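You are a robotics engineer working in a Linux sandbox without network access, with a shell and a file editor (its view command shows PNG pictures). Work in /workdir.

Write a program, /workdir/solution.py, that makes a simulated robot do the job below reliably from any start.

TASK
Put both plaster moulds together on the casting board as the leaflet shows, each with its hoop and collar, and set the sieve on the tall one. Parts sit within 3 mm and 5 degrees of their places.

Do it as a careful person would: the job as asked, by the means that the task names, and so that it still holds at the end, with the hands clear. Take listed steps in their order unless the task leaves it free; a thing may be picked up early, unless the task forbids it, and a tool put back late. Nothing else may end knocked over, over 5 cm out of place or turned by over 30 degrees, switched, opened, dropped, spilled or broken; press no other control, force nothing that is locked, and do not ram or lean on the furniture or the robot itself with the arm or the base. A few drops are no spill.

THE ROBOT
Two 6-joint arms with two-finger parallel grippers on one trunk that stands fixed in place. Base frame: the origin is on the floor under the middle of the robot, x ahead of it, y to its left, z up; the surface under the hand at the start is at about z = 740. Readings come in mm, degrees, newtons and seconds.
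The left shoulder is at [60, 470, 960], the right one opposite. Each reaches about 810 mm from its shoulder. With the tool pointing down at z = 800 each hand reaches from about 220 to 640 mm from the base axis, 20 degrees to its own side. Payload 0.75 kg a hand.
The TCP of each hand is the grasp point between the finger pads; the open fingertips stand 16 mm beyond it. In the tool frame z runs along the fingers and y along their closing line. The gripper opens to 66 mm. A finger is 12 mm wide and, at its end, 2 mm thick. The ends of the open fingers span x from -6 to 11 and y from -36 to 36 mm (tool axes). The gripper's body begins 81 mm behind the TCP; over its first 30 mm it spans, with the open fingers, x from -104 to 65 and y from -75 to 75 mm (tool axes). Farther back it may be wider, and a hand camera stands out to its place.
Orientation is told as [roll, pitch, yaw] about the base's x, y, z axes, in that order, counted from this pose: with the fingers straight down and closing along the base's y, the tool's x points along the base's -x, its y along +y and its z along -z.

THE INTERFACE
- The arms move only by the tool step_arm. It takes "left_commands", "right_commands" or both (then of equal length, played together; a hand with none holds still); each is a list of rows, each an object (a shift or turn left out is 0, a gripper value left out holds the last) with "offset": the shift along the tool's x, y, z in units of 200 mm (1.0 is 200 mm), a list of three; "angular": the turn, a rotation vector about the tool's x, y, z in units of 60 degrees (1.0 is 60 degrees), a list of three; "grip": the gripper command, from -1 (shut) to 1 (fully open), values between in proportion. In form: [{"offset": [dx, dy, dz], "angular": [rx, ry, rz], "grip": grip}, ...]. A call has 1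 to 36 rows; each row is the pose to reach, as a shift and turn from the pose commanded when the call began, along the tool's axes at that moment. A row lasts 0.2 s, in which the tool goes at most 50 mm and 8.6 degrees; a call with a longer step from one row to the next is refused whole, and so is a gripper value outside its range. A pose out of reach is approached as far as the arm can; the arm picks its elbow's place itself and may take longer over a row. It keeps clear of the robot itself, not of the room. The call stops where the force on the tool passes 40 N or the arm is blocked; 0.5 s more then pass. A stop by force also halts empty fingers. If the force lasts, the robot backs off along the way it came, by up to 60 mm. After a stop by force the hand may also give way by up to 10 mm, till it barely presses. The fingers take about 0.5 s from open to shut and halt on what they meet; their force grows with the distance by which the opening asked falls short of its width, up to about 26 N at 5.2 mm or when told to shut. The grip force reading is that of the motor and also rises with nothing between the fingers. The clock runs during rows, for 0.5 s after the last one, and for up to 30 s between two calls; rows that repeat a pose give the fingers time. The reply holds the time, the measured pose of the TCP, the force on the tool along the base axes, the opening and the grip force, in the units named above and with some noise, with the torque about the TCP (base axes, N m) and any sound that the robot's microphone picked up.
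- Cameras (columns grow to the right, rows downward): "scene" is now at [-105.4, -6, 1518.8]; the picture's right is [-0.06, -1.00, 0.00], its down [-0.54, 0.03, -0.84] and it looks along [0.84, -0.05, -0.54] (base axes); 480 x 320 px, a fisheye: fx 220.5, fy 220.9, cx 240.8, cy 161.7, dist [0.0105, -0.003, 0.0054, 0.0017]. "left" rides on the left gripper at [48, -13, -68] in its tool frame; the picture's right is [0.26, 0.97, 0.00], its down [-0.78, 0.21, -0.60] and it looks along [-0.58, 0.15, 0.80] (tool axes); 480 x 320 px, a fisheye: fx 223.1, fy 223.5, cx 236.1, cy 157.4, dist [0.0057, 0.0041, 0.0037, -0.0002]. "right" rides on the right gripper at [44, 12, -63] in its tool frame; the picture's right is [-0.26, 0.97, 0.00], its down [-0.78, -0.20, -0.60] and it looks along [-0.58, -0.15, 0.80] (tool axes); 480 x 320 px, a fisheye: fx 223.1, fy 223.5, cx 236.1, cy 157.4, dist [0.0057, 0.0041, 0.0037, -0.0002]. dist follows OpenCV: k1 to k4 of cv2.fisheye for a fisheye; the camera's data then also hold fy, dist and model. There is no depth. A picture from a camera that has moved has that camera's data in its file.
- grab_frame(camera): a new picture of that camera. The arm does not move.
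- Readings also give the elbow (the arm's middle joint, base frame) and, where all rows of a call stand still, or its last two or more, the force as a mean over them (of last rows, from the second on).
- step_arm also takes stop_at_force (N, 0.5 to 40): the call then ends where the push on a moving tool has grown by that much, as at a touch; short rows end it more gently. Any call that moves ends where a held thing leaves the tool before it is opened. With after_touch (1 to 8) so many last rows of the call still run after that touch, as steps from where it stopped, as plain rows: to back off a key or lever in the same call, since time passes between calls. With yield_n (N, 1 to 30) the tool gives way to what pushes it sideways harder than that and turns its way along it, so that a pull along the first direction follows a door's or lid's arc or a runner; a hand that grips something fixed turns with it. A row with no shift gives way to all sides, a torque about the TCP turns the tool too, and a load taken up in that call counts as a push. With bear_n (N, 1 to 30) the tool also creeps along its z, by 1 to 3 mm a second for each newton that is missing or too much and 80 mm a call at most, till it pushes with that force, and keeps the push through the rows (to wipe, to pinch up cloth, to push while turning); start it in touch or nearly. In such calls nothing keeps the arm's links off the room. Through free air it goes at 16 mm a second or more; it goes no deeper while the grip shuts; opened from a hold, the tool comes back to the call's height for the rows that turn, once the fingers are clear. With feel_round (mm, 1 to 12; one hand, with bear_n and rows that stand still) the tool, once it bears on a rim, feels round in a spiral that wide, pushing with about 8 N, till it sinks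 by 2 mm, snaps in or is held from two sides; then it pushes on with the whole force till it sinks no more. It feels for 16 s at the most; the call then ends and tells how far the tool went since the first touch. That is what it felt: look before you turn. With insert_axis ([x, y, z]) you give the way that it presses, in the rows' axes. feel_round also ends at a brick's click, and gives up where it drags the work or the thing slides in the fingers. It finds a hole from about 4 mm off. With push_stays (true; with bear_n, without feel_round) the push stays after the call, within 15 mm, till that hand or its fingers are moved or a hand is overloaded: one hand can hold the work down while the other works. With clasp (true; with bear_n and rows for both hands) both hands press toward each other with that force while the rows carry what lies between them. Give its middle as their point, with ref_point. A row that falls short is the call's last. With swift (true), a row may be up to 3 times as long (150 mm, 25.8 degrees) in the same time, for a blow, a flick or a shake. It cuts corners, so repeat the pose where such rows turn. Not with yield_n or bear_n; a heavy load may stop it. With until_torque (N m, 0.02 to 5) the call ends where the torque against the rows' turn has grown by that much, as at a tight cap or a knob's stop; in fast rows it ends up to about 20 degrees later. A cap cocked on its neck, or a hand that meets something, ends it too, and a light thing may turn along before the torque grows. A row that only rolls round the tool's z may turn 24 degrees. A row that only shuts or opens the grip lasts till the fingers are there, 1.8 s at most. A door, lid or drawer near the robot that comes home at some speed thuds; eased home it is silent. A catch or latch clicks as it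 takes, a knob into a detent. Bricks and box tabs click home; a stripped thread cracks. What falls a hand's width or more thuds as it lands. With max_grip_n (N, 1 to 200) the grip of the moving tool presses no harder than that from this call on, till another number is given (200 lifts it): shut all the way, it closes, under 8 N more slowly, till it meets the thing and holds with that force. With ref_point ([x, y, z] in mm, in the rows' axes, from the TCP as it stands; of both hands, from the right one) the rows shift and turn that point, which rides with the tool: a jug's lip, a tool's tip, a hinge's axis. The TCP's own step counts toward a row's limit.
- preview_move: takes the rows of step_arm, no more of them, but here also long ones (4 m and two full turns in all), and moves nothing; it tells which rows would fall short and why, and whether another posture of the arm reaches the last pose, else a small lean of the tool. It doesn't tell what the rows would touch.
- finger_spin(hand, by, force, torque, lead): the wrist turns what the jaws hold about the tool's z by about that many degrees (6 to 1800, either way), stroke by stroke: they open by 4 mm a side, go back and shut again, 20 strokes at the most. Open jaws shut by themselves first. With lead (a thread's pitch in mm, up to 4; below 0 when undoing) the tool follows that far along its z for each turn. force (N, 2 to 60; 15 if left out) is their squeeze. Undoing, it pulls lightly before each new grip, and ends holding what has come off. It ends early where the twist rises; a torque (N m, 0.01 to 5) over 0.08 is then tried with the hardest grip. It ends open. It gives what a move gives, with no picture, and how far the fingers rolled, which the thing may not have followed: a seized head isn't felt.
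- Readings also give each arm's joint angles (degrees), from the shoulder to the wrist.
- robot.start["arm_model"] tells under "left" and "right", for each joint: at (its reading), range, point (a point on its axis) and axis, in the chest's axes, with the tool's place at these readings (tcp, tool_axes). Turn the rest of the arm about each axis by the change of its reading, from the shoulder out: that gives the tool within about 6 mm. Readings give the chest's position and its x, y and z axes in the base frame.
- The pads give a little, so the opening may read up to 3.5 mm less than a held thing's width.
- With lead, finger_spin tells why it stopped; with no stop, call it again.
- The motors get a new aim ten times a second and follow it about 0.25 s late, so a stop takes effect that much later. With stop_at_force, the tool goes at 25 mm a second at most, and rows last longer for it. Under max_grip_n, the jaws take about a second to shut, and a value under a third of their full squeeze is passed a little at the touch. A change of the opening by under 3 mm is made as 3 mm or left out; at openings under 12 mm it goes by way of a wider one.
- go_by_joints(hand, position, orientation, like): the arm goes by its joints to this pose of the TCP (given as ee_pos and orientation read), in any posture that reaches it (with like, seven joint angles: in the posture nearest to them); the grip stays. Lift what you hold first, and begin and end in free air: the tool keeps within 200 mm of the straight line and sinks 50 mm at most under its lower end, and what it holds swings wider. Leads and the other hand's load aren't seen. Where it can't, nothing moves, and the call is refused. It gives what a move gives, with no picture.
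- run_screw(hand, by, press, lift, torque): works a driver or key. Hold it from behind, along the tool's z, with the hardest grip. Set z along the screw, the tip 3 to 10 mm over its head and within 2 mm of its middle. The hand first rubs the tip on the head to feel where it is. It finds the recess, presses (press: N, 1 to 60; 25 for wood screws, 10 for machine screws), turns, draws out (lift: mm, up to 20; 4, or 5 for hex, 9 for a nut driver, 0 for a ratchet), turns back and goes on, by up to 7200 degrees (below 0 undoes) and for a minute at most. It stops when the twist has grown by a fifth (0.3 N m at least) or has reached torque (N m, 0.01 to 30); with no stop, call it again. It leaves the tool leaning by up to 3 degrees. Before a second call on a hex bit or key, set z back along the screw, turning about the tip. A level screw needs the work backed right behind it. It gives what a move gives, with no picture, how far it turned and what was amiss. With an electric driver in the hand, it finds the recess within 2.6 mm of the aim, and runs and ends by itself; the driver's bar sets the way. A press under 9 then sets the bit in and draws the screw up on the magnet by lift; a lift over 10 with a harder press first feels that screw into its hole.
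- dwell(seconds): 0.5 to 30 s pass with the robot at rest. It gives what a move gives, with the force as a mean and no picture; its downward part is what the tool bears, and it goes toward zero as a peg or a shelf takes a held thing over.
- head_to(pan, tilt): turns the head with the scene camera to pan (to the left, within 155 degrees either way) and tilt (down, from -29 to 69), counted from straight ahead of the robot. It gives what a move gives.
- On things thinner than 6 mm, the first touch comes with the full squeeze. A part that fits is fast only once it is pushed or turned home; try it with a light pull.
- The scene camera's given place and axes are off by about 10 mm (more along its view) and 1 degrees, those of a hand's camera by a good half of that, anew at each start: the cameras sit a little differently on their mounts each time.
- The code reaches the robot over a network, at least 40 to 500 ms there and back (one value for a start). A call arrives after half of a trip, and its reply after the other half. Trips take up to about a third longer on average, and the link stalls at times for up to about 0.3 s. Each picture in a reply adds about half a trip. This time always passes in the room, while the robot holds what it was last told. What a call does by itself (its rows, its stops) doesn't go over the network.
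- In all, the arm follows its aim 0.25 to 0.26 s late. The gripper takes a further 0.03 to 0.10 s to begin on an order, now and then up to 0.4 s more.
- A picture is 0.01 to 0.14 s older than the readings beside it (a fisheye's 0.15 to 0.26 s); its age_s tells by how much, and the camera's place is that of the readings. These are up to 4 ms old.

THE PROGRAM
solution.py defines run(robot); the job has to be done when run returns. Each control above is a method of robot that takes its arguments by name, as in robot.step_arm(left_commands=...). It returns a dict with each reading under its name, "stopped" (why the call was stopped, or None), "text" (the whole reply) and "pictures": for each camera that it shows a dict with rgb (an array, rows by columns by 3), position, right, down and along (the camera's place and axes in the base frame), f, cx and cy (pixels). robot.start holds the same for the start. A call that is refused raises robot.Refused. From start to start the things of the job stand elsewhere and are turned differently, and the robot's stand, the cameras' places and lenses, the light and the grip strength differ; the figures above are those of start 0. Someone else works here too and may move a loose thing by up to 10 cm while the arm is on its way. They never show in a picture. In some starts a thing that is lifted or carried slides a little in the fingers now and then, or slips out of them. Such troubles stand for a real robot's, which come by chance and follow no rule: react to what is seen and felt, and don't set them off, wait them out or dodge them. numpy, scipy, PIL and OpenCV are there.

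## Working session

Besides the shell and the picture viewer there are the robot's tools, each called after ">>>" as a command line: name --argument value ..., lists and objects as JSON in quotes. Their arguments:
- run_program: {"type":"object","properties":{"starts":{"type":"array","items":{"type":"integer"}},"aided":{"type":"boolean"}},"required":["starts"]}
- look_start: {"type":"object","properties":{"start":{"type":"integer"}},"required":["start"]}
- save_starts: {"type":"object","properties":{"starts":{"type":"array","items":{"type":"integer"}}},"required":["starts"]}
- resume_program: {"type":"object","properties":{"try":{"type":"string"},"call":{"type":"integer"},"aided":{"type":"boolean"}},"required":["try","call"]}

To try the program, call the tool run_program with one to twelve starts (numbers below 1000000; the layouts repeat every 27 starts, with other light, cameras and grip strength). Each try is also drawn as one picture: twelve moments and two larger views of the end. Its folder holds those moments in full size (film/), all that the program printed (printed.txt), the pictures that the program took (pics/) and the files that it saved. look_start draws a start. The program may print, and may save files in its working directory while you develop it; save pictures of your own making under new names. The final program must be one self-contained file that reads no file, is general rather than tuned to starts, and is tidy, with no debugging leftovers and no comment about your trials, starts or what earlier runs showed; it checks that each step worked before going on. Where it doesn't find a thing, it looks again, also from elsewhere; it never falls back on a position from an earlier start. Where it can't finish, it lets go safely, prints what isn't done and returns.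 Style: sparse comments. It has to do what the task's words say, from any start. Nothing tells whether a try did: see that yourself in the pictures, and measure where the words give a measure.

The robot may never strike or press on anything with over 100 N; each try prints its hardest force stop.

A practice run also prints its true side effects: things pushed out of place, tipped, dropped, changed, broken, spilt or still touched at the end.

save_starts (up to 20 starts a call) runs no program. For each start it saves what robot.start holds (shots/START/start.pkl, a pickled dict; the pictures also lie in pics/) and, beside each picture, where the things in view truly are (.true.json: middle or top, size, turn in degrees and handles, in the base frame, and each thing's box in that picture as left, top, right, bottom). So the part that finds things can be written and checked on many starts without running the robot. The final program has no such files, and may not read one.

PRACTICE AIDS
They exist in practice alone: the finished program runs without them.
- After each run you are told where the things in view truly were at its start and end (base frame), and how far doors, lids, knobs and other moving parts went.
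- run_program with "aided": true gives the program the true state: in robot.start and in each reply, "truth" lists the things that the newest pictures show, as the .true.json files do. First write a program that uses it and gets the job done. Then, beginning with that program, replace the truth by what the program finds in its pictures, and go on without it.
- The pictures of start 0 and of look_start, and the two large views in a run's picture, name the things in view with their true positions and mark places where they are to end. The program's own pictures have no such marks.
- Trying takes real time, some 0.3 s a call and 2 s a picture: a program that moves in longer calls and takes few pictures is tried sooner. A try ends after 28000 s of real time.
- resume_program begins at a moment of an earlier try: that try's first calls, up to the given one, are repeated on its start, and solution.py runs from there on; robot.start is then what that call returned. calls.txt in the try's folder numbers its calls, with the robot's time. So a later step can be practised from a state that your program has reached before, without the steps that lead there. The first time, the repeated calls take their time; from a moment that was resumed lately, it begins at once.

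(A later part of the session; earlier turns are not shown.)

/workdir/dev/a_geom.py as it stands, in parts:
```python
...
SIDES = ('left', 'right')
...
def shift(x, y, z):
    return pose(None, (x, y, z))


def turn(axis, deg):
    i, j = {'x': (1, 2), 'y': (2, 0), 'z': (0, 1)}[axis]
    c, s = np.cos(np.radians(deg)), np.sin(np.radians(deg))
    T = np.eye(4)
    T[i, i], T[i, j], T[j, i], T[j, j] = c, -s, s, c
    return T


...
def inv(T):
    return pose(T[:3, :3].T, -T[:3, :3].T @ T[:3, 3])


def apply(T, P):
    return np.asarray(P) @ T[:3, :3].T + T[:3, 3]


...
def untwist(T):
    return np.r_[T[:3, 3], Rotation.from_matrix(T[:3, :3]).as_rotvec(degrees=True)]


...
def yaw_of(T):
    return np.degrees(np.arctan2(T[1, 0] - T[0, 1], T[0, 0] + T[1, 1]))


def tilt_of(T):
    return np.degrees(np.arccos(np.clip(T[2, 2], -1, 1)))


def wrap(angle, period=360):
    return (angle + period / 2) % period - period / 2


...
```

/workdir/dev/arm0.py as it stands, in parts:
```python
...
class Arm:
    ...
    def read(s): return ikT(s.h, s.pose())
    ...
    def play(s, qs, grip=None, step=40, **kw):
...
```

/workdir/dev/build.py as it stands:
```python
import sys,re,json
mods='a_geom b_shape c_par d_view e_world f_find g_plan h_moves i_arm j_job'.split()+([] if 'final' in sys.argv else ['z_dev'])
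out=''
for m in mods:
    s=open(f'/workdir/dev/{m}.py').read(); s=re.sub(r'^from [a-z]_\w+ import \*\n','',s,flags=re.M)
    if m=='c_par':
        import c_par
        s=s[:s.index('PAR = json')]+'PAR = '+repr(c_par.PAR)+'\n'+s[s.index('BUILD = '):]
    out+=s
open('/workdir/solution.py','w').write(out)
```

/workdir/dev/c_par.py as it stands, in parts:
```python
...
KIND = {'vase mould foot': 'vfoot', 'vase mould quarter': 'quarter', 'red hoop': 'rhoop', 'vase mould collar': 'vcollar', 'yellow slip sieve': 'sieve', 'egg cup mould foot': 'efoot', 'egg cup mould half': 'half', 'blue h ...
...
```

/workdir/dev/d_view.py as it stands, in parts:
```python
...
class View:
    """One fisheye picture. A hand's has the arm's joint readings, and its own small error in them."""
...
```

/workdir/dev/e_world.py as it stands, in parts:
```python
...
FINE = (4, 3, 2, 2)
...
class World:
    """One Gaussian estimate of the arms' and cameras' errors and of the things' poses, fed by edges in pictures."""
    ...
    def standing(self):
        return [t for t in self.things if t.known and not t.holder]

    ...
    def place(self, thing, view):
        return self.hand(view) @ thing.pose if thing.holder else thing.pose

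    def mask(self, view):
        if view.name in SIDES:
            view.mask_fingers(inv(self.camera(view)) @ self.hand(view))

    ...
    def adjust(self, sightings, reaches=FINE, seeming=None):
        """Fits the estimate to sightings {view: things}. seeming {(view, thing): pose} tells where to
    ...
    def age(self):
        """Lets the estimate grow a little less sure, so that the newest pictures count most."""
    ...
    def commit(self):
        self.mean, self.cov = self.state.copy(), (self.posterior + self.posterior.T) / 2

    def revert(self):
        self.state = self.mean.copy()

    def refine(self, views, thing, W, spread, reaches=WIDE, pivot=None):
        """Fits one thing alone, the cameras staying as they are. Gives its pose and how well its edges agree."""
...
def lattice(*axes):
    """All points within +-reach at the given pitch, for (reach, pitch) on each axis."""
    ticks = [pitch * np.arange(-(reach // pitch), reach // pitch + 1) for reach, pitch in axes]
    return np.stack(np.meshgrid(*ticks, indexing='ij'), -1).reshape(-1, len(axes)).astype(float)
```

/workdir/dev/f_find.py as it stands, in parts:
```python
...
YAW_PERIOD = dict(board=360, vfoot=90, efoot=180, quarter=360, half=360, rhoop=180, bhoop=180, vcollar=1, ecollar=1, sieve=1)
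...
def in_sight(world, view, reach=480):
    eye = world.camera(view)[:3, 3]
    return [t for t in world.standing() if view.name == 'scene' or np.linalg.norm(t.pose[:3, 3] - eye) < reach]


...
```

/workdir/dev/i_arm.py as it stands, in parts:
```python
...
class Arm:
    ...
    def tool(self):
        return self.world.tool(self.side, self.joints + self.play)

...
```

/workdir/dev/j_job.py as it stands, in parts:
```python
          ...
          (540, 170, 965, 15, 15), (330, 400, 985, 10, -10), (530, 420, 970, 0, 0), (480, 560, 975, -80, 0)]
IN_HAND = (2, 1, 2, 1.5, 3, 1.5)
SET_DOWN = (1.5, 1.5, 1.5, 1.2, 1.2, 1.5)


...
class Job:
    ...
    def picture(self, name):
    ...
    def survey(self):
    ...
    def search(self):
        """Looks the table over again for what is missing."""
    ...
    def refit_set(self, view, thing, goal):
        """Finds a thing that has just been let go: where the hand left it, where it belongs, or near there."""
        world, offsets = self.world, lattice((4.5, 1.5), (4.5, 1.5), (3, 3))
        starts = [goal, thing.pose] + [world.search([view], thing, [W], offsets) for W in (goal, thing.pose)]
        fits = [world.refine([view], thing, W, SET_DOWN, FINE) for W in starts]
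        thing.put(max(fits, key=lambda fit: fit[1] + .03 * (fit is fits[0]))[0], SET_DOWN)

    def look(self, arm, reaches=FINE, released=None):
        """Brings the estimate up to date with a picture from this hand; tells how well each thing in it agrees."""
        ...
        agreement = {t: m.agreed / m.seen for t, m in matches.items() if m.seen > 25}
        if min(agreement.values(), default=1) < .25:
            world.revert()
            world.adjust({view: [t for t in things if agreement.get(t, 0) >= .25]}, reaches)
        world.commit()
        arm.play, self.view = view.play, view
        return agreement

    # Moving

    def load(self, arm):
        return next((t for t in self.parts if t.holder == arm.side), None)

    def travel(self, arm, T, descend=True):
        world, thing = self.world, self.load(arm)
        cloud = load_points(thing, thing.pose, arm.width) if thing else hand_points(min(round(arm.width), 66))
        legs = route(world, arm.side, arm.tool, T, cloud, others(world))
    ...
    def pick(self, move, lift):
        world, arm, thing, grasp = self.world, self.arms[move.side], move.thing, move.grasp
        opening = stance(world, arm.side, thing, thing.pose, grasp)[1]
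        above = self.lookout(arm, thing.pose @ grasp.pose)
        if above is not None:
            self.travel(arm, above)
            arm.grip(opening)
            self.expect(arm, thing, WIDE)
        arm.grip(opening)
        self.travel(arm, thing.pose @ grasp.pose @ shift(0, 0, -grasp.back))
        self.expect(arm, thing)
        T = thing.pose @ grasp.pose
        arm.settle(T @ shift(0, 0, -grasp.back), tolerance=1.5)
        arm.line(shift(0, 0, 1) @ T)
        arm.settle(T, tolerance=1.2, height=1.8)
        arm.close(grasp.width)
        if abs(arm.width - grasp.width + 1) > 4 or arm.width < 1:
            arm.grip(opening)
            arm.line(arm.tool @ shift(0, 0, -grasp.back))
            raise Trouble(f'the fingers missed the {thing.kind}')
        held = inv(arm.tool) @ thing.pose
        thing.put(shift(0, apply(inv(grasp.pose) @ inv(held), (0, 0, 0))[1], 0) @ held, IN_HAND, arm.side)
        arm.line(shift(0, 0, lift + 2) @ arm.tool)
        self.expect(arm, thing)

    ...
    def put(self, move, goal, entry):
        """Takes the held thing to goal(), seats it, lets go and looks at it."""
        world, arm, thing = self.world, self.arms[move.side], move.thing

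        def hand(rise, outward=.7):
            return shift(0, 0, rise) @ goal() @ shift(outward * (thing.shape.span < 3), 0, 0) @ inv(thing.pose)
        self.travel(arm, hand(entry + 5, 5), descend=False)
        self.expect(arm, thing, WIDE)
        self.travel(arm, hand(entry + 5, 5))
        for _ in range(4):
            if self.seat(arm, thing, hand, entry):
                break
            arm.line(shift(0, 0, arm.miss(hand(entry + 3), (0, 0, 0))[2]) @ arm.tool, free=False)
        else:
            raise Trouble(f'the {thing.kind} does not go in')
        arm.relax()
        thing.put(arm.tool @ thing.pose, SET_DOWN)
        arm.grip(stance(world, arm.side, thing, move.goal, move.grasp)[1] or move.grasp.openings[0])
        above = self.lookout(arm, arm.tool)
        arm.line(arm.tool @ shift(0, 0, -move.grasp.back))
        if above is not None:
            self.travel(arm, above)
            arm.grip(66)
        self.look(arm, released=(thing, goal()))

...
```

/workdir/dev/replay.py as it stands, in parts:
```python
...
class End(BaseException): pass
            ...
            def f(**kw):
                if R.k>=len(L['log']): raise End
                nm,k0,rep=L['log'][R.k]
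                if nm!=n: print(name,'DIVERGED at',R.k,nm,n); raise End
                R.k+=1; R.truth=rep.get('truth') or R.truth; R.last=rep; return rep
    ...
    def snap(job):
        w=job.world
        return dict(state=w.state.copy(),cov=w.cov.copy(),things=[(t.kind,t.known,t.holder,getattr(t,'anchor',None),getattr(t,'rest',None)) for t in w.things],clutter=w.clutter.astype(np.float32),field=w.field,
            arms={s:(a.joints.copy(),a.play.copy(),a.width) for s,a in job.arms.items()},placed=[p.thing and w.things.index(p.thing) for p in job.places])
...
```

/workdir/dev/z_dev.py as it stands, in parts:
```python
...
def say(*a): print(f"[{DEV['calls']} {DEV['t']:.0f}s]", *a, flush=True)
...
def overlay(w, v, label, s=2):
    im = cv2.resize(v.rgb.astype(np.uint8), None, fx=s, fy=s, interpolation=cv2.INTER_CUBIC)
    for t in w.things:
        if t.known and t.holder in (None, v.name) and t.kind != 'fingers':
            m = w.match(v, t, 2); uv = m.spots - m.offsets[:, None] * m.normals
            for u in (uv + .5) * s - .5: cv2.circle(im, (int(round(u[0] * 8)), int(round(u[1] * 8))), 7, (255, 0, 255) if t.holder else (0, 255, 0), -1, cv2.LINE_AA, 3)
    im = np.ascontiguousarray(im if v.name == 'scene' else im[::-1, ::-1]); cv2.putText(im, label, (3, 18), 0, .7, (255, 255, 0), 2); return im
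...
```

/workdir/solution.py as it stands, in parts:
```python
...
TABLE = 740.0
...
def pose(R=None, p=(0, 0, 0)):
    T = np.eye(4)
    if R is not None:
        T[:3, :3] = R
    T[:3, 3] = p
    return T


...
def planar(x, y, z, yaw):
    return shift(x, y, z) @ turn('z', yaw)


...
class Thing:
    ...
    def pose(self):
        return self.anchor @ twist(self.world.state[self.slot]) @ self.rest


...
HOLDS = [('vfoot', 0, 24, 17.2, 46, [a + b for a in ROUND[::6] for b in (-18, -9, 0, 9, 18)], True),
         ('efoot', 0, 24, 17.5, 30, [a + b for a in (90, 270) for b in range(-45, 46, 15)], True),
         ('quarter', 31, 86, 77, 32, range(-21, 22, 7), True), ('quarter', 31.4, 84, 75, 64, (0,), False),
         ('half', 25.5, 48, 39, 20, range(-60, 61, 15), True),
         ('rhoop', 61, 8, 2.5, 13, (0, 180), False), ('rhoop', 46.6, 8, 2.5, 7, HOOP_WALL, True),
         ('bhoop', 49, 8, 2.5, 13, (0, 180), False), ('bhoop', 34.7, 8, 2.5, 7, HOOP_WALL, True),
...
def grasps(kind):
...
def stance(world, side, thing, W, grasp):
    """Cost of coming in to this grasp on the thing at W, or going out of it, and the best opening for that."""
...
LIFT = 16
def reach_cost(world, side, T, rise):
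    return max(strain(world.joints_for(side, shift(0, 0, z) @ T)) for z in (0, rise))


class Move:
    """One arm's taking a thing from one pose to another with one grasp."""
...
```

```bash
cd /workdir/dev; cat > est.py <<'E'
"""Runs the estimator over logged events and compares with the truth."""
from j_see import *
import pickle,sys
np.set_printoptions(suppress=True,linewidth=200,precision=1)
MID=dict(quarter=(29.7,0,50),half=(18,0,30),vfoot=(0,0,16),efoot=(0,0,16),rhoop=(0,0,8),bhoop=(0,0,8),vcollar=(0,0,15),ecollar=(0,0,12),sieve=(0,0,17))
def load(snap):
    w=World([t[0] for t in snap['things']]); w.state=snap['state'].copy(); w.mean=w.state.copy(); w.cov=snap['cov'].copy(); w.clutter=snap['clutter']; w.field=snap['field']
    for t,(k,known,holder,anchor,rest) in zip(w.things,snap['things']): t.known,t.holder,t.anchor,t.rest=known,holder,anchor,rest
    return w
def err(kind,W,truth,off=0):
    c=apply(W,MID[kind])-off; x=min((x for x in truth if KIND.get(x['name'])==kind),key=lambda x:np.linalg.norm(c-x['centre']),default=None)
    if x is None: return np.full(5,np.nan),0
    per=YAW_PERIOD[kind]; return np.r_[c-x['centre'],wrap(yaw_of(W)-x['yaw']+90*(kind in('quarter','half')),per)*(per>1),tilt_of(W)-x['tilt']],x['tilt']
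def go(name,show=None):
    EV=pickle.load(open(f'/workdir/runs/{name}/events.pkl','rb')); out=[]; n=0; txt=[]
    for e in EV:
        if e[0]=='world': w=load(e[2]); play={s:np.zeros(6) for s in SIDES}
        elif e[0]=='pick': side,t,G=e[2],w.things[e[3]],e[4]; gw=e[5]
        elif e[0]=='close':
            if e[4]>1: grab(w,side,w.tool(side,e[3]+play[side]),t,G); txt.append(f'{e[1]} grab {t.kind} w {e[4]:.1f} ({gw:.1f}) lean {np.degrees(np.arcsin(inv(G)[0,2])):.0f}')
        elif e[0]=='relax': release(t,w.tool(side,e[3]+play[side]))
        elif e[0]=='look':
            _,k,side,pic,mount,width,reaches,goal,truth,old,where=e; n+=1
            v=View(side,pic,mount,width); w.mask(v); DBG.clear(); ag=observe(w,v,reaches,{t:goal} if goal is not None else {}); play[side]=v.play
            if not t.known: continue
            S=[err(u.kind,u.pose,truth)[0][:3] for u in w.standing() if u.kind in MID and u is not t and u in ag]; off=np.nanmedian(S,0)*[1,1,0] if S else 0
            (a,tt),(b,_)=err(t.kind,w.place(t,v),truth,off),err(t.kind,old,truth,off)
            out.append((name,n,t.kind,'held' if t.holder else 'set' if goal is not None else 'stand',a,b))
            txt.append(f'  {n:3d} {t.kind:8s}{out[-1][3]:6s} tilt {tt:2d} ag {ag.get(t,-1):.2f} new {a} old {b} {DBG}')
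            if show and n in show:
                from z_dev import overlay; cv2.imwrite(f'/workdir/runs/{name}/o{n}.jpg',overlay(w,v,str(n))[...,::-1])
    open(f'/workdir/tmp/est_{name}.txt','w').write('\n'.join(txt)+'\n'); return out
if __name__=='__main__':
    from multiprocessing import Pool
    R=sum(Pool(2).map(go,sys.argv[1:],1),[])
    for kind in MID:
        for ph in ('held','set'):
            A=np.array([r[4] for r in R if r[2]==kind and r[3]==ph]); B=np.array([r[5] for r in R if r[2]==kind and r[3]==ph])
            if len(A): f=lambda A:f'{np.sqrt(np.nanmean(A**2,0))} bad {((abs(A[:,:3])>3).any(1)|(abs(A[:,3:])>3.5).any(1)).sum()}'; print(f'{kind:8s}{ph:5s}{len(A):4d} new',f(A),' old',f(B))
E
cat > j_see.py <<'E'
from i_arm import *
DBG = []

# ---------------------------------------------------------------- tracking

IN_HAND = np.array([2, 1, 2, 1.5, 3, 1.5])
SET_DOWN = np.array([1.5, 1.5, 1.5, 1.2, 1.2, 1.5])


def grab(world, side, tool, thing, grasp):
    """The closing jaws centre the thing between them."""
    held = inv(tool) @ thing.pose
    thing.put(shift(0, apply(inv(grasp) @ inv(held), (0, 0, 0))[1], 0) @ held, IN_HAND, side)


def release(thing, tool):
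    thing.put(tool @ thing.pose, SET_DOWN)


def merit(world, view, thing, W):
    match = world.match(view, thing, 2, W)
    return match.agreed - .3 * match.seen, match.seen


def refit_held(world, view, thing):
    """Starts the estimate of a held thing anew if it has clearly slid or swung between the pads."""
    hand = world.hand(view)
    kept, seen = merit(world, view, thing, world.refine([view], thing, hand @ thing.pose, IN_HAND / 2, FINE, hand)[0])
    offsets = lattice((4.5, 1.5), (0, 1), (6, 1.5)) @ hand[:3, :3].T
    turns = [turn('y', swing) for swing in (0, -4, 4, -8, 8, -13, 13, -19, 19)] + [turn(axis, angle) for axis in 'xz' for angle in (-8, -4, 4, 8)]
    fits = [world.refine([view], thing, world.search([view], thing, [hand @ T @ thing.pose], offsets), IN_HAND, FINE, hand)[0] for T in turns]
    jumps = [np.linalg.norm(untwist(inv(hand) @ W @ inv(thing.pose)) / IN_HAND) for W in fits]
    gains = [merit(world, view, thing, W)[0] - kept - .04 * seen - 2 - jump for W, jump in zip(fits, jumps)]
    k = np.argmax(gains); DBG.append(f'kept {kept:.0f}/{seen:.0f} gain {gains[k]:.0f}')
    if max(gains) > 0:
        DBG.append(str(untwist(inv(hand) @ fits[k] @ inv(thing.pose))))
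        thing.put(inv(hand) @ fits[np.argmax(gains)], IN_HAND / 2, view.name)


def refit_set(world, view, thing, goal):
    """Finds a thing that has just been let go: where the hand left it, where it belongs, or near there."""
    offsets = lattice((4.5, 1.5), (4.5, 1.5), (3, 3))
    starts = [goal, thing.pose] + [world.search([view], thing, [W], offsets) for W in (goal, thing.pose)]
    fits = [world.refine([view], thing, W, SET_DOWN, FINE)[0] for W in starts]
    merits = [merit(world, view, thing, W)[0] for W in fits]; DBG.append(np.round(merits))
    thing.put(fits[np.argmax(merits + np.array([3, 1, 0, 0]))], SET_DOWN)


def observe(world, view, reaches=FINE, released={}):
    """Brings the estimate up to date with a hand's picture; tells how well each thing in it agrees."""
    held = [t for t in world.things if t.holder == view.name and t.kind != 'fingers']
    world.age()
    for thing in held:
        world.cov[thing.slot, thing.slot] += np.square(IN_HAND / 5)
        refit_held(world, view, thing)
    for thing, goal in released.items():
        refit_set(world, view, thing, goal)
    things = held + in_sight(world, view, 380)
    world.adjust({view: things}, reaches)
    matches = {t: world.match(view, t, 2) for t in things}
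    agreement = {t: m.agreed / m.seen for t, m in matches.items() if m.seen > 25}
    if min(agreement.values(), default=1) < .25:
        world.revert()
        world.adjust({view: [t for t in things if agreement.get(t, 0) >= .25]}, reaches)
    world.commit()
    return agreement
E
export OMP_NUM_THREADS=1 OPENBLAS_NUM_THREADS=1; time python3 est.py 023_start{30,33,34,37,38,46,49}
```

```text
quarter held  155 new [2.7 2.4 1.1 7.1 2.2] bad 12  old [3.4 2.4 1.7 7.5 2.6] bad 23
quarter set    25 new [0.7 0.6 0.9 0.4 0.4] bad 0  old [0.7 0.6 0.9 0.5 0.4] bad 0
half    held   75 new [0.7 0.5 0.5 0.7 0.5] bad 0  old [0.7 0.6 0.6 1.3 0.5] bad 5
half    set    15 new [0.6 0.4 0.6 0.4 0.5] bad 0  old [0.6 0.4 0.6 0.5 0.5] bad 0
vfoot   held   35 new [1.7 1.  0.4 0.4 0.3] bad 4  old [1.7 1.  0.4 0.4 0.3] bad 4
vfoot   set     7 new [0.5 1.1 0.3 0.4 0.3] bad 0  old [0.5 1.1 0.3 0.4 0.3] bad 0
efoot   held   35 new [1.4 1.  0.3 0.4 0.3] bad 2  old [1.4 1.  0.3 0.4 0.3] bad 2
efoot   set     7 new [0.8 0.5 0.6 0.4 0.6] bad 0  old [0.8 0.5 0.6 0.4 0.6] bad 0
rhoop   held   28 new [1.1 0.6 0.9 0.9 1.9] bad 0  old [0.9 1.3 3.4 0.7 3.9] bad 5
rhoop   set     1 new [0.1 0.6 0.4 0.9 0.1] bad 0  old [0.2 0.6 0.3 0.9 0.1] bad 0
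bhoop   held   38 new [0.7 0.6 0.6 0.7 1.7] bad 0  old [0.7 0.9 0.6 0.7 2. ] bad 1
bhoop   set     3 new [0.5 0.2 0.5 0.8 2. ] bad 0  old [0.5 0.2 0.3 1.  1. ] bad 0
vcollar held    5 new [0.9 0.4 1.  0.  0.7] bad 0  old [0.9 0.4 1.  0.  0.8] bad 0
vcollar set     1 new [0.3 0.5 1.3 0.  0.8] bad 0  old [0.3 0.5 1.3 0.  0.8] bad 0
ecollar held    5 new [0.7 0.6 0.7 0.  0.4] bad 0  old [0.5 0.7 0.7 0.  0.4] bad 0
ecollar set     1 new [0.4 0.3 2.  0.  1.4] bad 0  old [0.5 0.3 2.  0.  1.4] bad 0
sieve   held    5 new [0.5 0.2 0.4 0.  0.6] bad 0  old [0.5 0.1 0.3 0.  0.6] bad 0
sieve   set     1 new [0.2 0.4 0.2 0.  0.2] bad 0  old [0.3 0.3 0.  0.  0.3] bad 0
real	2m14.481s
user	4m9.427s
sys	0m2.028s
```

```bash
cd /workdir/dev; python3 - <<'E'
import re,glob
for f in sorted(glob.glob('/workdir/tmp/est_023*.txt')):
    g=''
    for l in open(f):
        if ' grab ' in l: g=l.strip(); continue
        m=re.search(r'new \[(.*?)\]',l); a=[float(x) for x in m.group(1).split()]
        if 'held' in l and (max(map(abs,a[:3]))>2.8 or max(map(abs,a[3:]))>3 or l.count("'")>2):
            if g: print(f[-6:-4],g); g=''
            print(re.sub(r' +',' ',re.sub(r'old \[.*?\]','',l.rstrip())))
E
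```

```text
30 72 grab vfoot w 43.2 (43.5) lean -20
 3 vfoot held tilt 1 ag 0.61 new [ 4. -1.4 0.7 -0.2 -0.8] ['kept 116/384 gain -15']
 4 vfoot held tilt 1 ag 0.64 new [ 3.4 -1.3 0.3 0.1 -0.2] ['kept 131/385 gain -17']
 6 vfoot held tilt 0 ag 0.64 new [ 3.4 -1. 0.1 -0.2 0.3] ['kept 130/385 gain -17']
 7 vfoot held tilt 0 ag 0.64 new [ 3.1 -1. 0.1 0. 0.2] ['kept 129/384 gain -18']
30 123 grab efoot w 27.2 (27.5) lean -5
 15 efoot held tilt 0 ag 0.76 new [ 3.5 -0.8 -0.3 -0.1 0.3] ['kept 141/308 gain -14']
30 164 grab half w 14.8 (15.2) lean -15
 19 half held tilt 0 ag 0.62 new [-0.9 -1. 1. 0.3 0.7] ['kept 19/190 gain 9', '[-0.1 -0.7 -1.5 -0.3 0.5 -2.1]']
30 279 grab quarter w 25.0 (26.7) lean -25
 42 quarter held tilt 4 ag 0.73 new [-0. -0.6 -0.4 0.3 0. ] ['kept -11/229 gain 93', '[-0.4 -0.6 -1.1 -4.2 -0.3 0.6]']
 46 quarter held tilt 8 ag 0.69 new [ 0.8 0.2 -0.4 0.2 0.3] ['kept -17/227 gain 34', '[-0.7 -0.3 -0.5 -6.4 2.2 1.6]']
30 470 grab quarter w 27.0 (28.5) lean -25
 57 quarter held tilt 0 ag 0.79 new [-0.7 0.7 -0.9 -0.4 0.7] ['kept 85/199 gain 3', '[0.7 0.1 0.3 0.9 0.1 2.7]']
33 214 grab half w 15.3 (15.2) lean 10
 19 half held tilt 0 ag 0.60 new [ 0.2 -0. -0.7 1. 0.2] ['kept -27/178 gain 63', '[ 2.5 0.8 2.5 -0.5 0.4 1.9]']
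33 254 grab half w 16.0 (15.2) lean -5
 27 half held tilt 1 ag 0.64 new [-0.1 -0.2 -0.5 0.6 0.4] ['kept -25/166 gain 67', '[ 1.3 0.7 0.8 -0.9 0.5 2.4]']
33 296 grab quarter w 26.7 (28.6) lean 20
 35 quarter held tilt 0 ag 0.70 new [ 0.1 -0.3 -0.8 -0.3 0.3] ['kept 33/109 gain 3', '[ 0.6 -0.3 0.5 0.4 0.4 -1.7]']
33 384 grab quarter w 24.8 (27.2) lean -5
 51 quarter held tilt 9 ag 0.50 new [ 1.2 0.4 -3.6 -0.3 0.2] ['kept -35/177 gain 46', '[ 0.5 -0.8 3.5 -9. 0.3 -1.5]']
 52 quarter held tilt 14 ag 0.67 new [ 0.7 -0.3 -0.8 1. -0.2] ['kept 34/169 gain 18', '[-0.1 -0.3 -3.5 -0.2 0.1 -0.5]']
 53 quarter held tilt 8 ag 0.70 new [ 0.2 0.7 -0.7 0.4 -0.5] ['kept -15/167 gain 46', '[ 1.1 0.1 0.6 0.8 8.3 -0.7]']
 54 quarter held tilt 4 ag 0.75 new [ 0.6 0.2 -0.3 -0. 0.2] ['kept -11/187 gain 47', '[ 1.1 0. 0.7 3.6 5.6 -0.9]']
 55 quarter held tilt 3 ag 0.75 new [ 0.1 -0.5 0.3 0.5 -0.1] ['kept 1/187 gain 66', '[-0.2 0.2 -0.4 3.3 6.4 -1.1]']
 56 quarter held tilt 5 ag 0.74 new [ 0.7 -0.1 -0.6 0.3 0.4] ['kept 13/178 gain 54', '[-0. -0.1 0. -2.7 0.7 1.4]']
 59 quarter held tilt 2 ag 0.75 new [ 0.7 -0.9 -1.5 -0.3 -0.3] ['kept 31/173 gain 37', '[-0.7 0.3 -0.8 -1.4 1.1 0.8]']
 61 quarter held tilt 3 ag 0.74 new [ 1.1 -1.1 0.1 0.5 -0.5] ['kept 62/162 gain 0', '[-0.3 -0. -0.5 0.2 3.9 -0.2]']
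33 466 grab quarter w 25.6 (27.2) lean -5
 65 quarter held tilt 2 ag 0.72 new [-0.6 0.1 -0.5 -0.6 -0.1] ['kept 7/164 gain 24', '[ 0.2 1.1 -0.9 1.8 0.4 2.5]']
33 510 grab bhoop w 2.1 (4.8) lean 10
 73 bhoop held tilt 1 ag 0.72 new [ 2.2 -1.2 -0.1 0.9 0.7] ['kept -21/139 gain 63', '[-0. 0.6 -0.1 -0.5 0.9 -3.1]']
 77 bhoop held tilt 0 ag 0.72 new [-0.6 1.2 0. -0. 1.5] ['kept 43/129 gain 2', '[ 0.2 -0. 0.2 -1.6 -0.2 -0.3]']
34 111 grab efoot w 27.2 (27.5) lean -10
 11 efoot held tilt 0 ag 0.74 new [ 5.6 3.4 -0.2 0.7 0.3] ['kept 122/276 gain -13']
34 229 grab quarter w 26.5 (28.5) lean 15
 35 quarter held tilt 0 ag 0.82 new [-3.1 1. 0.5 0.5 0.4] ['kept 77/148 gain -10']
37 152 grab half w 14.8 (15.2) lean 10
 19 half held tilt 0 ag 0.60 new [-0.5 -0.6 0.2 -0.2 0.3] ['kept -19/181 gain 62', '[ 0.5 0.8 0.7 -0.5 0.1 2.7]']
37 190 grab half w 14.8 (15.2) lean 10
 27 half held tilt 0 ag 0.61 new [-0.9 1. 0.8 -1.3 0.2] ['kept -30/176 gain 70', '[ 2.1 -1.2 0. 0.1 -0.4 -0.2]']
37 228 grab quarter w 26.0 (27.5) lean 25
 35 quarter held tilt 11 ag 0.41 new [ 4.9 6.3 3.1 -0.8 7.5] ['kept -24/115 gain 23', '[ -3.9 0. 5.7 -0.8 -18. -1.7]']
 36 quarter held tilt 11 ag 0.69 new [ 2.2 1.5 -0.9 -0.8 -3.8] ['kept 18/106 gain 10', '[-3.7 -0.6 3. -1.7 8.8 -1.4]']
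37 350 grab quarter w 26.4 (27.1) lean -10
 47 quarter held tilt 5 ag 0.68 new [ 0.6 0.2 -0.1 -0.4 -0.2] ['kept -4/191 gain 69', '[-0.4 -0.2 -0.3 -3.7 1.9 -0.1]']
 49 quarter held tilt 2 ag 0.69 new [ 0.5 0.6 -0.2 0.2 -0.1] ['kept 44/211 gain 23', '[ 0.2 -0. 0.3 -1.5 0.7 0.7]']
37 505 grab quarter w 25.6 (26.8) lean 45
 56 quarter held tilt 2 ag 0.86 new [-0.4 -0. -0.8 0.3 0.5] ['kept 17/151 gain 53', '[ 2. 0.2 -0.2 3.7 1.1 0.5]']
38 230 grab half w 14.8 (15.5) lean -20
 21 half held tilt 1 ag 0.63 new [ 0.3 -0.9 -1. 0.3 0.1] ['kept 13/177 gain 23', '[-1. -1.3 0. -0.7 0.5 -1.3]']
38 269 grab half w 15.8 (16.8) lean -30
 29 half held tilt 5 ag 0.59 new [ 1. 1.8 -0.5 0.1 -0.7] ['kept 12/199 gain 33', '[ 0.7 -0.1 0.1 1.8 -4.4 1.4]']
38 356 grab quarter w 24.1 (26.7) lean -25
 45 quarter held tilt 5 ag 0.78 new [-0.2 0.1 0.3 -0.6 -0.2] ['kept -24/189 gain 93', '[-1.5 0.7 -0.6 5.6 -0.1 0.9]']
38 396 grab quarter w 26.3 (27.5) lean 25
 54 quarter held tilt 4 ag 0.79 new [ 0.2 0.2 0.5 0.2 -0.2] ['kept 34/107 gain 10', '[ 0.3 0. -0.8 4.4 0.5 1.6]']
38 439 grab quarter w 26.5 (29.0) lean 20
 61 quarter held tilt 2 ag 0.84 new [ 0.3 -1.9 0.1 1. 1.8] ['kept 17/99 gain 45', '[-1.2 0.3 -0.7 2.8 2.7 0.9]']
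38 515 grab quarter w 28.1 (31.6) lean 40
 63 quarter held tilt 1 ag 0.46 new [-4. 0. -0.9 0.3 4.3] ['kept -14/95 gain 16', '[-3.2 -0.2 -1.1 -7.2 0.1 0.5]']
 64 quarter held tilt 0 ag 0.64 new [ 3.2 -2.7 0. 0.4 3.6] ['kept 30/89 gain -0']
 66 quarter held tilt 5 ag 0.67 new [ 3.2 -1.2 -0.6 0.1 -0.4] ['kept 37/92 gain -5']
 67 quarter held tilt 1 ag 0.77 new [ 2.9 -0.6 -0.7 -0.1 0.7] ['kept 43/91 gain -3']
38 614 grab quarter w 26.8 (29.0) lean 20
 71 quarter held tilt 10 ag 0.48 new [-1. 2.4 7.6 -2.1 -3.7] ['kept -13/94 gain 20', '[ 5.1 -0.3 6.8 7.1 1.8 -0.9]']
 72 quarter held tilt 13 ag 0.80 new [-1.5 -1.2 0.3 -1.4 -1.6] ['kept 24/110 gain 41', '[-1.4 0.4 7.7 1.8 1.2 -0.6]']
 73 quarter held tilt 25 ag 0.60 new [ -1. -10.5 -4.6 0.1 -14.3] ['kept 26/156 gain 7', '[-1.8 0.1 3.3 0.6 -0.3 -3.3]']
 74 quarter held tilt 24 ag 0.27 new [ -2.8 -23.5 -0.4 6. -17. ] ['kept -2/106 gain -4']
 75 quarter held tilt 14 ag 0.24 new [-30.9 10.1 1.2 -88.3 -6.6] ['kept -2/125 gain -1']
46 223 grab half w 15.8 (15.0) lean -0
 21 half held tilt 1 ag 0.68 new [ 1.1 0.4 -0.4 -0.6 0.2] ['kept -2/156 gain 47', '[ 0.5 -0.7 0.2 1.2 -0.1 -1.2]']
46 257 grab half w 15.3 (15.2) lean 5
 28 half held tilt 1 ag 0.54 new [-1.3 0.2 -0.4 0.1 0.4] ['kept -28/168 gain 55', '[ 0.4 -0.1 0.6 -1.8 0.1 4.5]']
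 32 half held tilt 3 ag 0.56 new [-0.2 -0.2 0.1 -0.3 0.2] ['kept 27/154 gain 5', '[ 0.8 -0.1 -0.5 -0.3 -3.2 -0.3]']
46 297 grab quarter w 25.3 (26.7) lean -25
 36 quarter held tilt 3 ag 0.62 new [ 1.1 1.1 -0.2 1.9 -0.3] ['kept 32/213 gain 7', '[ 0.9 0.9 0.1 2. 0.5 -1.5]']
46 378 grab quarter w 26.6 (29.0) lean 20
 52 quarter held tilt 3 ag 0.50 new [-1.2 -1.4 -0.3 2.2 2. ] ['kept 15/126 gain 0', '[ 1.5 0.5 0.1 4.6 -1.8 0.3]']
 53 quarter held tilt 1 ag 0.74 new [ 0.4 1.1 -0.5 0. 1.2] ['kept 32/132 gain 14', '[-1.5 0.3 0.2 -0.8 1.7 1.9]']
46 471 grab quarter w 25.5 (27.5) lean 5
 68 quarter held tilt 5 ag 0.73 new [ 1.7 -0.2 -0.2 -0.4 -0.2] ['kept -14/148 gain 24', '[-0.9 0.6 -2.6 3.9 1.2 0.3]']
46 562 grab bhoop w 10.9 (11.4) lean -5
 92 bhoop held tilt 3 ag 0.86 new [-1.9 -1.3 2. 0.9 2.2] ['kept 1/4 gain 8', '[-2.3 -0.5 1.4 0.5 8.5 -0.9]']
 93 bhoop held tilt 3 ag 0.63 new [-0. -0.6 -0.4 -1.1 -1.4] ['kept -1/107 gain 26', '[ 1.2 0.6 -0.4 0.4 -3.7 1.1]']
49 158 grab half w 15.6 (15.2) lean 5
 19 half held tilt 0 ag 0.65 new [-0.1 0.3 -1.6 0.1 1. ] ['kept 4/154 gain 36', '[-0.3 -0.1 2.1 -1. 0.7 4.3]']
49 196 grab half w 14.8 (15.5) lean -20
 27 half held tilt 0 ag 0.52 new [ 0.4 -0.2 -0.6 0.3 0.1] ['kept 15/182 gain 13', '[-1.6 0.4 1.1 0.4 0.2 0.5]']
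49 341 grab quarter w 26.1 (28.5) lean 15
 54 quarter held tilt 2 ag 0.46 new [-0. 0. 5. -3.2 -0.3] ['kept 4/135 gain 4', '[ 1.6 0.3 -5.6 0.6 -0. 3.4]']
 55 quarter held tilt 0 ag 0.77 new [0.1 0.5 0.1 0. 0.1] ['kept 24/136 gain 5', '[-2.5 0.7 5.6 0.3 0.9 -4.6]']
49 388 grab quarter w 25.7 (27.2) lean -10
 62 quarter held tilt 3 ag 0.44 new [-0.8 -0.6 -0.1 1.9 -1.4] ['kept 9/190 gain 1', '[ 2. 0.5 -1.7 1.4 -0.8 0.6]']
 63 quarter held tilt 2 ag 0.64 new [ 0.1 0. -0.7 -0.1 0.1] ['kept 29/195 gain 2', '[-1.3 0.6 0.9 1.1 0.8 1.2]']
49 493 grab rhoop w 11.3 (11.2) lean 10
 85 rhoop held tilt 0 ag 0.76 new [ 2.8 -0.5 -1.8 0.3 2.4] ['kept 29/148 gain 29', '[-2.1 -0. 0.3 -1.9 -0.5 -1. ]']
49 601 grab vcollar w 25.4 (26.8) lean 20
 106 vcollar held tilt 2 ag 0.56 new [ 1.9 -0.8 -1.5 0. -0.4] ['kept -21/210 gain 66', '[ 2.6 -0.1 1.8 -0.3 1.1 -0.2]']
```

```bash
cd /workdir/dev; cat > t29.py <<'E'
from est import *
def go2(name):
    EV=pickle.load(open(f'/workdir/runs/{name}/events.pkl','rb')); out=[]; first=False
    for e in EV:
        if e[0] in('world','fill'): w=load(e[-1]); play={s:np.zeros(6) for s in SIDES}
        elif e[0]=='pick': side,t,G=e[2],w.things[e[3]],e[4]; gw=e[5]; skip=t.kind!='quarter'
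        elif skip: continue
        elif e[0]=='close':
            if e[4]>1: T=w.tool(side,e[3]+play[side]); G0=inv(t.pose)@T; grab(w,side,T,t,G); first=2; wd=e[4]
        elif e[0]=='look':
            _,k,side,pic,mount,width,reaches,goal,truth,old,where=e
            v=View(side,pic,mount,width); w.mask(v); ag=observe(w,v,reaches); play[side]=v.play
            if first:
                first-=1; H=inv(t.pose); tip=lambda H:apply(H,(1,0,16)); sg=np.sign(G[0,1])
                d=untwist(G@t.pose)[3:]; b=np.degrees(np.arctan2(tip(G)[1],tip(G)[0]))
                if not first: skip=True
                if first: s=f'{name[-2:]} {k:3d} lean {np.degrees(np.arcsin(inv(G)[0,2])):3.0f} brg {b:3.0f} side {np.degrees(np.arcsin(G[1,2])):3.0f} w {wd:.1f}/{gw:.1f} tip nom {tip(G)} act {tip(G0)} rot0 {untwist(G@inv(G0))[3:]} rot {d} tt {err(t.kind,w.place(t,v),truth)[1]}'
                else: out.append(s+f' {d} {width:.1f}')
    return out
from multiprocessing import Pool
for o in Pool(2).map(go2,sys.argv[1:],1): print('\n'.join(o))
E
export OMP_NUM_THREADS=1 OPENBLAS_NUM_THREADS=1; python3 t29.py 023_start{30,33,34,37,38,46,49} | sed 's/  */ /g'
```

```text
30 242 lean 25 brg 9 side -24 w 26.5/27.5 tip nom [30.5 4.7 79.3] act [31.2 4.9 78.7] rot0 [0.1 0.1 0.2] rot [0.2 0.9 0.4] tt 1 [-0. 1. 0.3] 26.2
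30 282 lean -25 brg -19 side 23 w 25.0/26.7 tip nom [ 29.5 -10. 79.5] act [ 30.9 -10.1 79.8] rot0 [0. 0.1 0.1] rot [1.7 3.8 1.3] tt 4 [1.7 3.9 1.2] 24.2
30 370 lean 30 brg -8 side 29 w 26.5/27.5 tip nom [30.6 -4.2 79.8] act [30.7 -3.4 79.2] rot0 [-0.2 0.1 -0.1] rot [ 0.5 0.5 -0.5] tt 1 [ 0.9 0.3 -0.5] 26.5
30 473 lean -25 brg -17 side -25 w 27.0/28.5 tip nom [29.4 -8.9 79.5] act [28.2 -9. 80. ] rot0 [ 0.3 -0.2 0.2] rot [ 0.3 -0.5 -2.6] tt 0 [ 0.4 -0.5 -2.7] 27.0
33 299 lean 20 brg 3 side -20 w 26.7/28.6 tip nom [30.2 1.4 78.9] act [30. -0.9 79.9] rot0 [ 0.5 0. -0.2] rot [0.2 0.2 1.5] tt 0 [0.1 0.4 1.4] 26.3
33 346 lean 20 brg -3 side 20 w 26.7/28.6 tip nom [30.2 -1.4 78.9] act [29.4 -1.1 78.8] rot0 [ 0.1 -0.2 -0.7] rot [0.1 0.4 0.9] tt 0 [0.2 0.2 0.8] 26.5
33 387 lean -5 brg 2 side 5 w 24.8/27.2 tip nom [30.9 1. 77.5] act [31.4 -1. 74.2] rot0 [ 0.4 -0.3 0. ] rot [0.1 9. 2.9] tt 9 [0. 9.1 3.4] 24.8
33 469 lean -5 brg -2 side -5 w 25.6/27.2 tip nom [30.9 -1. 77.5] act [32.3 -1.3 77.1] rot0 [ 0.2 -0. 0.1] rot [ 0.3 1.6 -1.8] tt 2 [ 0.7 2.7 -1.5] 25.4
34 232 lean 15 brg 4 side -15 w 26.5/28.5 tip nom [30.2 1.9 78.4] act [29.8 0.7 77.7] rot0 [ 0.2 -0.2 -0.5] rot [ 0.2 -0. 0.3] tt 0 [ 0.3 -0. 0.2] 26.5
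34 274 lean -15 brg -10 side 15 w 26.2/27.2 tip nom [30.5 -5.3 78.6] act [30.6 -5.2 77.5] rot0 [-0. -0.1 0.3] rot [0. 0.8 0.7] tt 1 [-0.3 0.9 0.8] 25.8
34 312 lean 10 brg -27 side -9 w 25.8/27.2 tip nom [ 27.7 -14. 78. ] act [ 27.2 -13.5 78.2] rot0 [ 0.1 -0.1 0.1] rot [ 0. -0.1 -1.3] tt 0 [-0. -0. -1.5] 25.8
37 231 lean 25 brg 9 side -24 w 26.0/27.5 tip nom [30.5 4.7 79.3] act [27.3 6.2 75.6] rot0 [-0.7 -0.5 0.7] rot [16.4 5.6 1.9] tt 11 [8.3 5.5 1.9] 27.4
37 272 lean -15 brg -3 side 15 w 26.8/27.8 tip nom [30.7 -1.5 78.6] act [32.1 -0.7 77. ] rot0 [0. 0.2 0.3] rot [-0.1 1.5 0.8] tt 2 [-166.4 -39.5 -6.6] 42.8
37 508 lean 45 brg -16 side 41 w 25.6/26.8 tip nom [30. -8.6 80.9] act [31.2 -8.4 80.3] rot0 [ 0.1 0.1 -0.1] rot [ 0.3 1. -0. ] tt 1 [ 0.4 1. -0.1] 25.6
38 359 lean -25 brg 19 side -23 w 24.1/26.7 tip nom [29.5 10. 79.5] act [29.7 10.4 79.3] rot0 [ 0.1 -0. -0.2] rot [-1.7 4.3 -3.4] tt 5 [-1.7 4.4 -3.5] 23.4
38 399 lean 25 brg -9 side 24 w 26.3/27.5 tip nom [30.5 -4.7 79.3] act [29.7 -4.7 78.4] rot0 [ 0.3 -0.5 -0.2] rot [ 1.6 1.1 -0. ] tt 2 [3.1 5.5 0.3] 25.2
38 442 lean 20 brg 8 side 20 w 26.5/29.0 tip nom [30. 4.3 78.9] act [31.2 4.9 77.7] rot0 [-0.2 0. 0.3] rot [2.6 3. 0.2] tt 2 [ 83.4 -122.8 40.8] 47.7
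38 617 lean 20 brg 8 side 20 w 26.8/29.0 tip nom [30. 4.3 78.9] act [30.4 6.1 77.9] rot0 [-0.2 0.2 0.1] rot [1.6 6.5 3.3] tt 10 [2.6 8.1 4.7] 25.7
46 300 lean -25 brg 19 side -23 w 25.3/26.7 tip nom [29.5 10. 79.5] act [29.5 9.2 80.3] rot0 [-0. -0.1 0.2] rot [-0.2 2.7 -1.2] tt 3 [ 0.1 2.8 -2.4] 24.6
46 340 lean 30 brg -1 side 30 w 27.0/28.2 tip nom [30.6 -0.4 79.8] act [30.8 -1.6 82.2] rot0 [-0.1 -0.1 -0.1] rot [0.3 0.7 0.1] tt 2 [0.5 0.7 0.2] 26.8
46 381 lean 20 brg 8 side 20 w 26.6/29.0 tip nom [30. 4.3 78.9] act [28.7 7.1 77.4] rot0 [-0.6 -0.7 -0.2] rot [-1.6 3.2 0.8] tt 3 [-1.5 3.1 0.6] 26.4
46 474 lean 5 brg 5 side 5 w 25.5/27.5 tip nom [30.8 2.5 77.5] act [30.9 0.1 77. ] rot0 [0.3 0.2 0.2] rot [1.1 4.8 0.4] tt 5 [1.1 5.1 0.6] 25.1
46 514 lean -20 brg -9 side -20 w 26.2/28.2 tip nom [30.4 -4.8 79.1] act [30.6 -5.8 78.4] rot0 [ 0.1 -0.1 -0.1] rot [-0.3 1.1 -0.8] tt 1 [-0.3 1.3 -0.9] 25.9
49 239 lean 25 brg 9 side -24 w 26.5/27.5 tip nom [30.5 4.7 79.3] act [30.8 3.7 77.7] rot0 [ 0.1 -0.1 -0.4] rot [-0.1 -0.1 0.8] tt 0 [-0.1 -0. 0.8] 26.5
49 282 lean 25 brg -9 side 24 w 26.5/27.5 tip nom [30.5 -4.7 79.3] act [30.5 -5.7 79. ] rot0 [ 0.2 -0.2 -0. ] rot [-0.2 0.8 -0.1] tt 0 [-0.2 0.6 0. ] 26.5
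49 344 lean 15 brg 7 side 15 w 26.1/28.5 tip nom [30.2 3.8 78.4] act [31. 3.1 78.2] rot0 [ 0.3 0.2 -0. ] rot [ 0.3 1.8 -2.9] tt 2 [ 0.2 1.7 -2.9] 25.7
49 391 lean -10 brg -3 side -10 w 25.7/27.2 tip nom [30.9 -1.7 78. ] act [32.2 -1.3 78.5] rot0 [ 0.1 0.2 -0.2] rot [-0.2 1.5 -0.9] tt 3 [ 0.5 3.1 -3.3] 25.7
```

```bash
cd /workdir/dev; python3 - <<'E'
import re
s=open('j_job.py').read()
s=s.replace('from i_arm import *','from j_see import *')
s=s.replace("IN_HAND = (2, 1, 2, 1.5, 3, 1.5)\nSET_DOWN = (1.5, 1.5, 1.5, 1.2, 1.2, 1.5)\n","")
a=s.index('    def refit_held'); b=s.index('    # Moving')
s=s[:a]+'''    def look(self, arm, reaches=FINE, released={}):
        view = self.picture(arm.side)
        agreement = observe(self.world, view, reaches, released)
        arm.play, self.view = view.play, view
        return agreement

'''+s[b:]
s=s.replace("""        held = inv(arm.tool) @ thing.pose
        thing.put(shift(0, apply(inv(grasp.pose) @ inv(held), (0, 0, 0))[1], 0) @ held, IN_HAND, arm.side)
""","        grab(world, arm.side, arm.tool, thing, grasp.pose)\n")
s=s.replace("thing.put(arm.tool @ thing.pose, SET_DOWN)","release(thing, arm.tool)").replace("released=(thing, goal())","released={thing: goal()}")
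open('j_job.py','w').write(s)
s=open('build.py').read()
s=s.replace("i_arm j_job'.split()+([] if 'final' in sys.argv else ['z_dev'])","i_arm j_see j_job'.split()+([] if 'final' in sys.argv else ['z_dev']+sys.argv[1:])")
open('build.py','w').write(s)
E
cat > x_grip.py <<'E'
from z_dev import *
def experiment(job):
    job.survey(); w=job.world; arm=job.arms['left']
    qs=[t for t in job.parts if t.kind=='quarter' and t.known]
    t=min(qs,key=lambda t:np.linalg.norm(t.pose[:2,3]-[470,330]))
    V=[(77,0,True),(81,0,True),(84,0,True),(87,0,True),(72,0,True),(81,-25,True),(84,-25,True),(75,0,False),(82,0,False),(84,-10,True),(81,-10,True),(75,-20,False)]
    for floor,lean,radial in V:
        HOLDS[:]=[('quarter',31 if radial else 31.4,floor+7,floor,32 if radial else 64,(0,),radial)]; grasps.cache_clear()
        G=[g for g in grasps('quarter') if abs(np.degrees(np.arcsin(inv(g.pose)[0,2]))-lean)<1]
        C=[(reach_cost(w,'left',t.pose@g.pose,20)+stance(w,'left',t,t.pose,g)[0],i) for i,g in enumerate(G)]
        if not C or min(C)[0]==np.inf: say('skip',floor,lean,radial); continue
        g=G[min(C)[1]]; W=t.pose; W=planar(*W[:2,3],TABLE,yaw_of(W)); m=Move('left',t,g,t.pose,W,0)
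        try:
            job.pick(m,LIFT); a=untwist(g.pose@t.pose)[3:]; w0=arm.width; tip=apply(inv(t.pose),(1,0,16))
            job.robot.dwell(seconds=8); job.look(arm); b=untwist(g.pose@t.pose)[3:]; w1=arm.width
            job.put(m,lambda:W,LIFT)
            say('RES',floor,lean,radial,'tip',tip,'w %.1f %.1f %.1f'%(g.width,w0,w1),a,b)
        except Trouble as e:
            say('RES',floor,lean,radial,e); break
Job.run=experiment
E
python3 build.py x_grip; python3 -c "import ast;ast.parse(open('/workdir/solution.py').read())"
```

```text
(no output)
```

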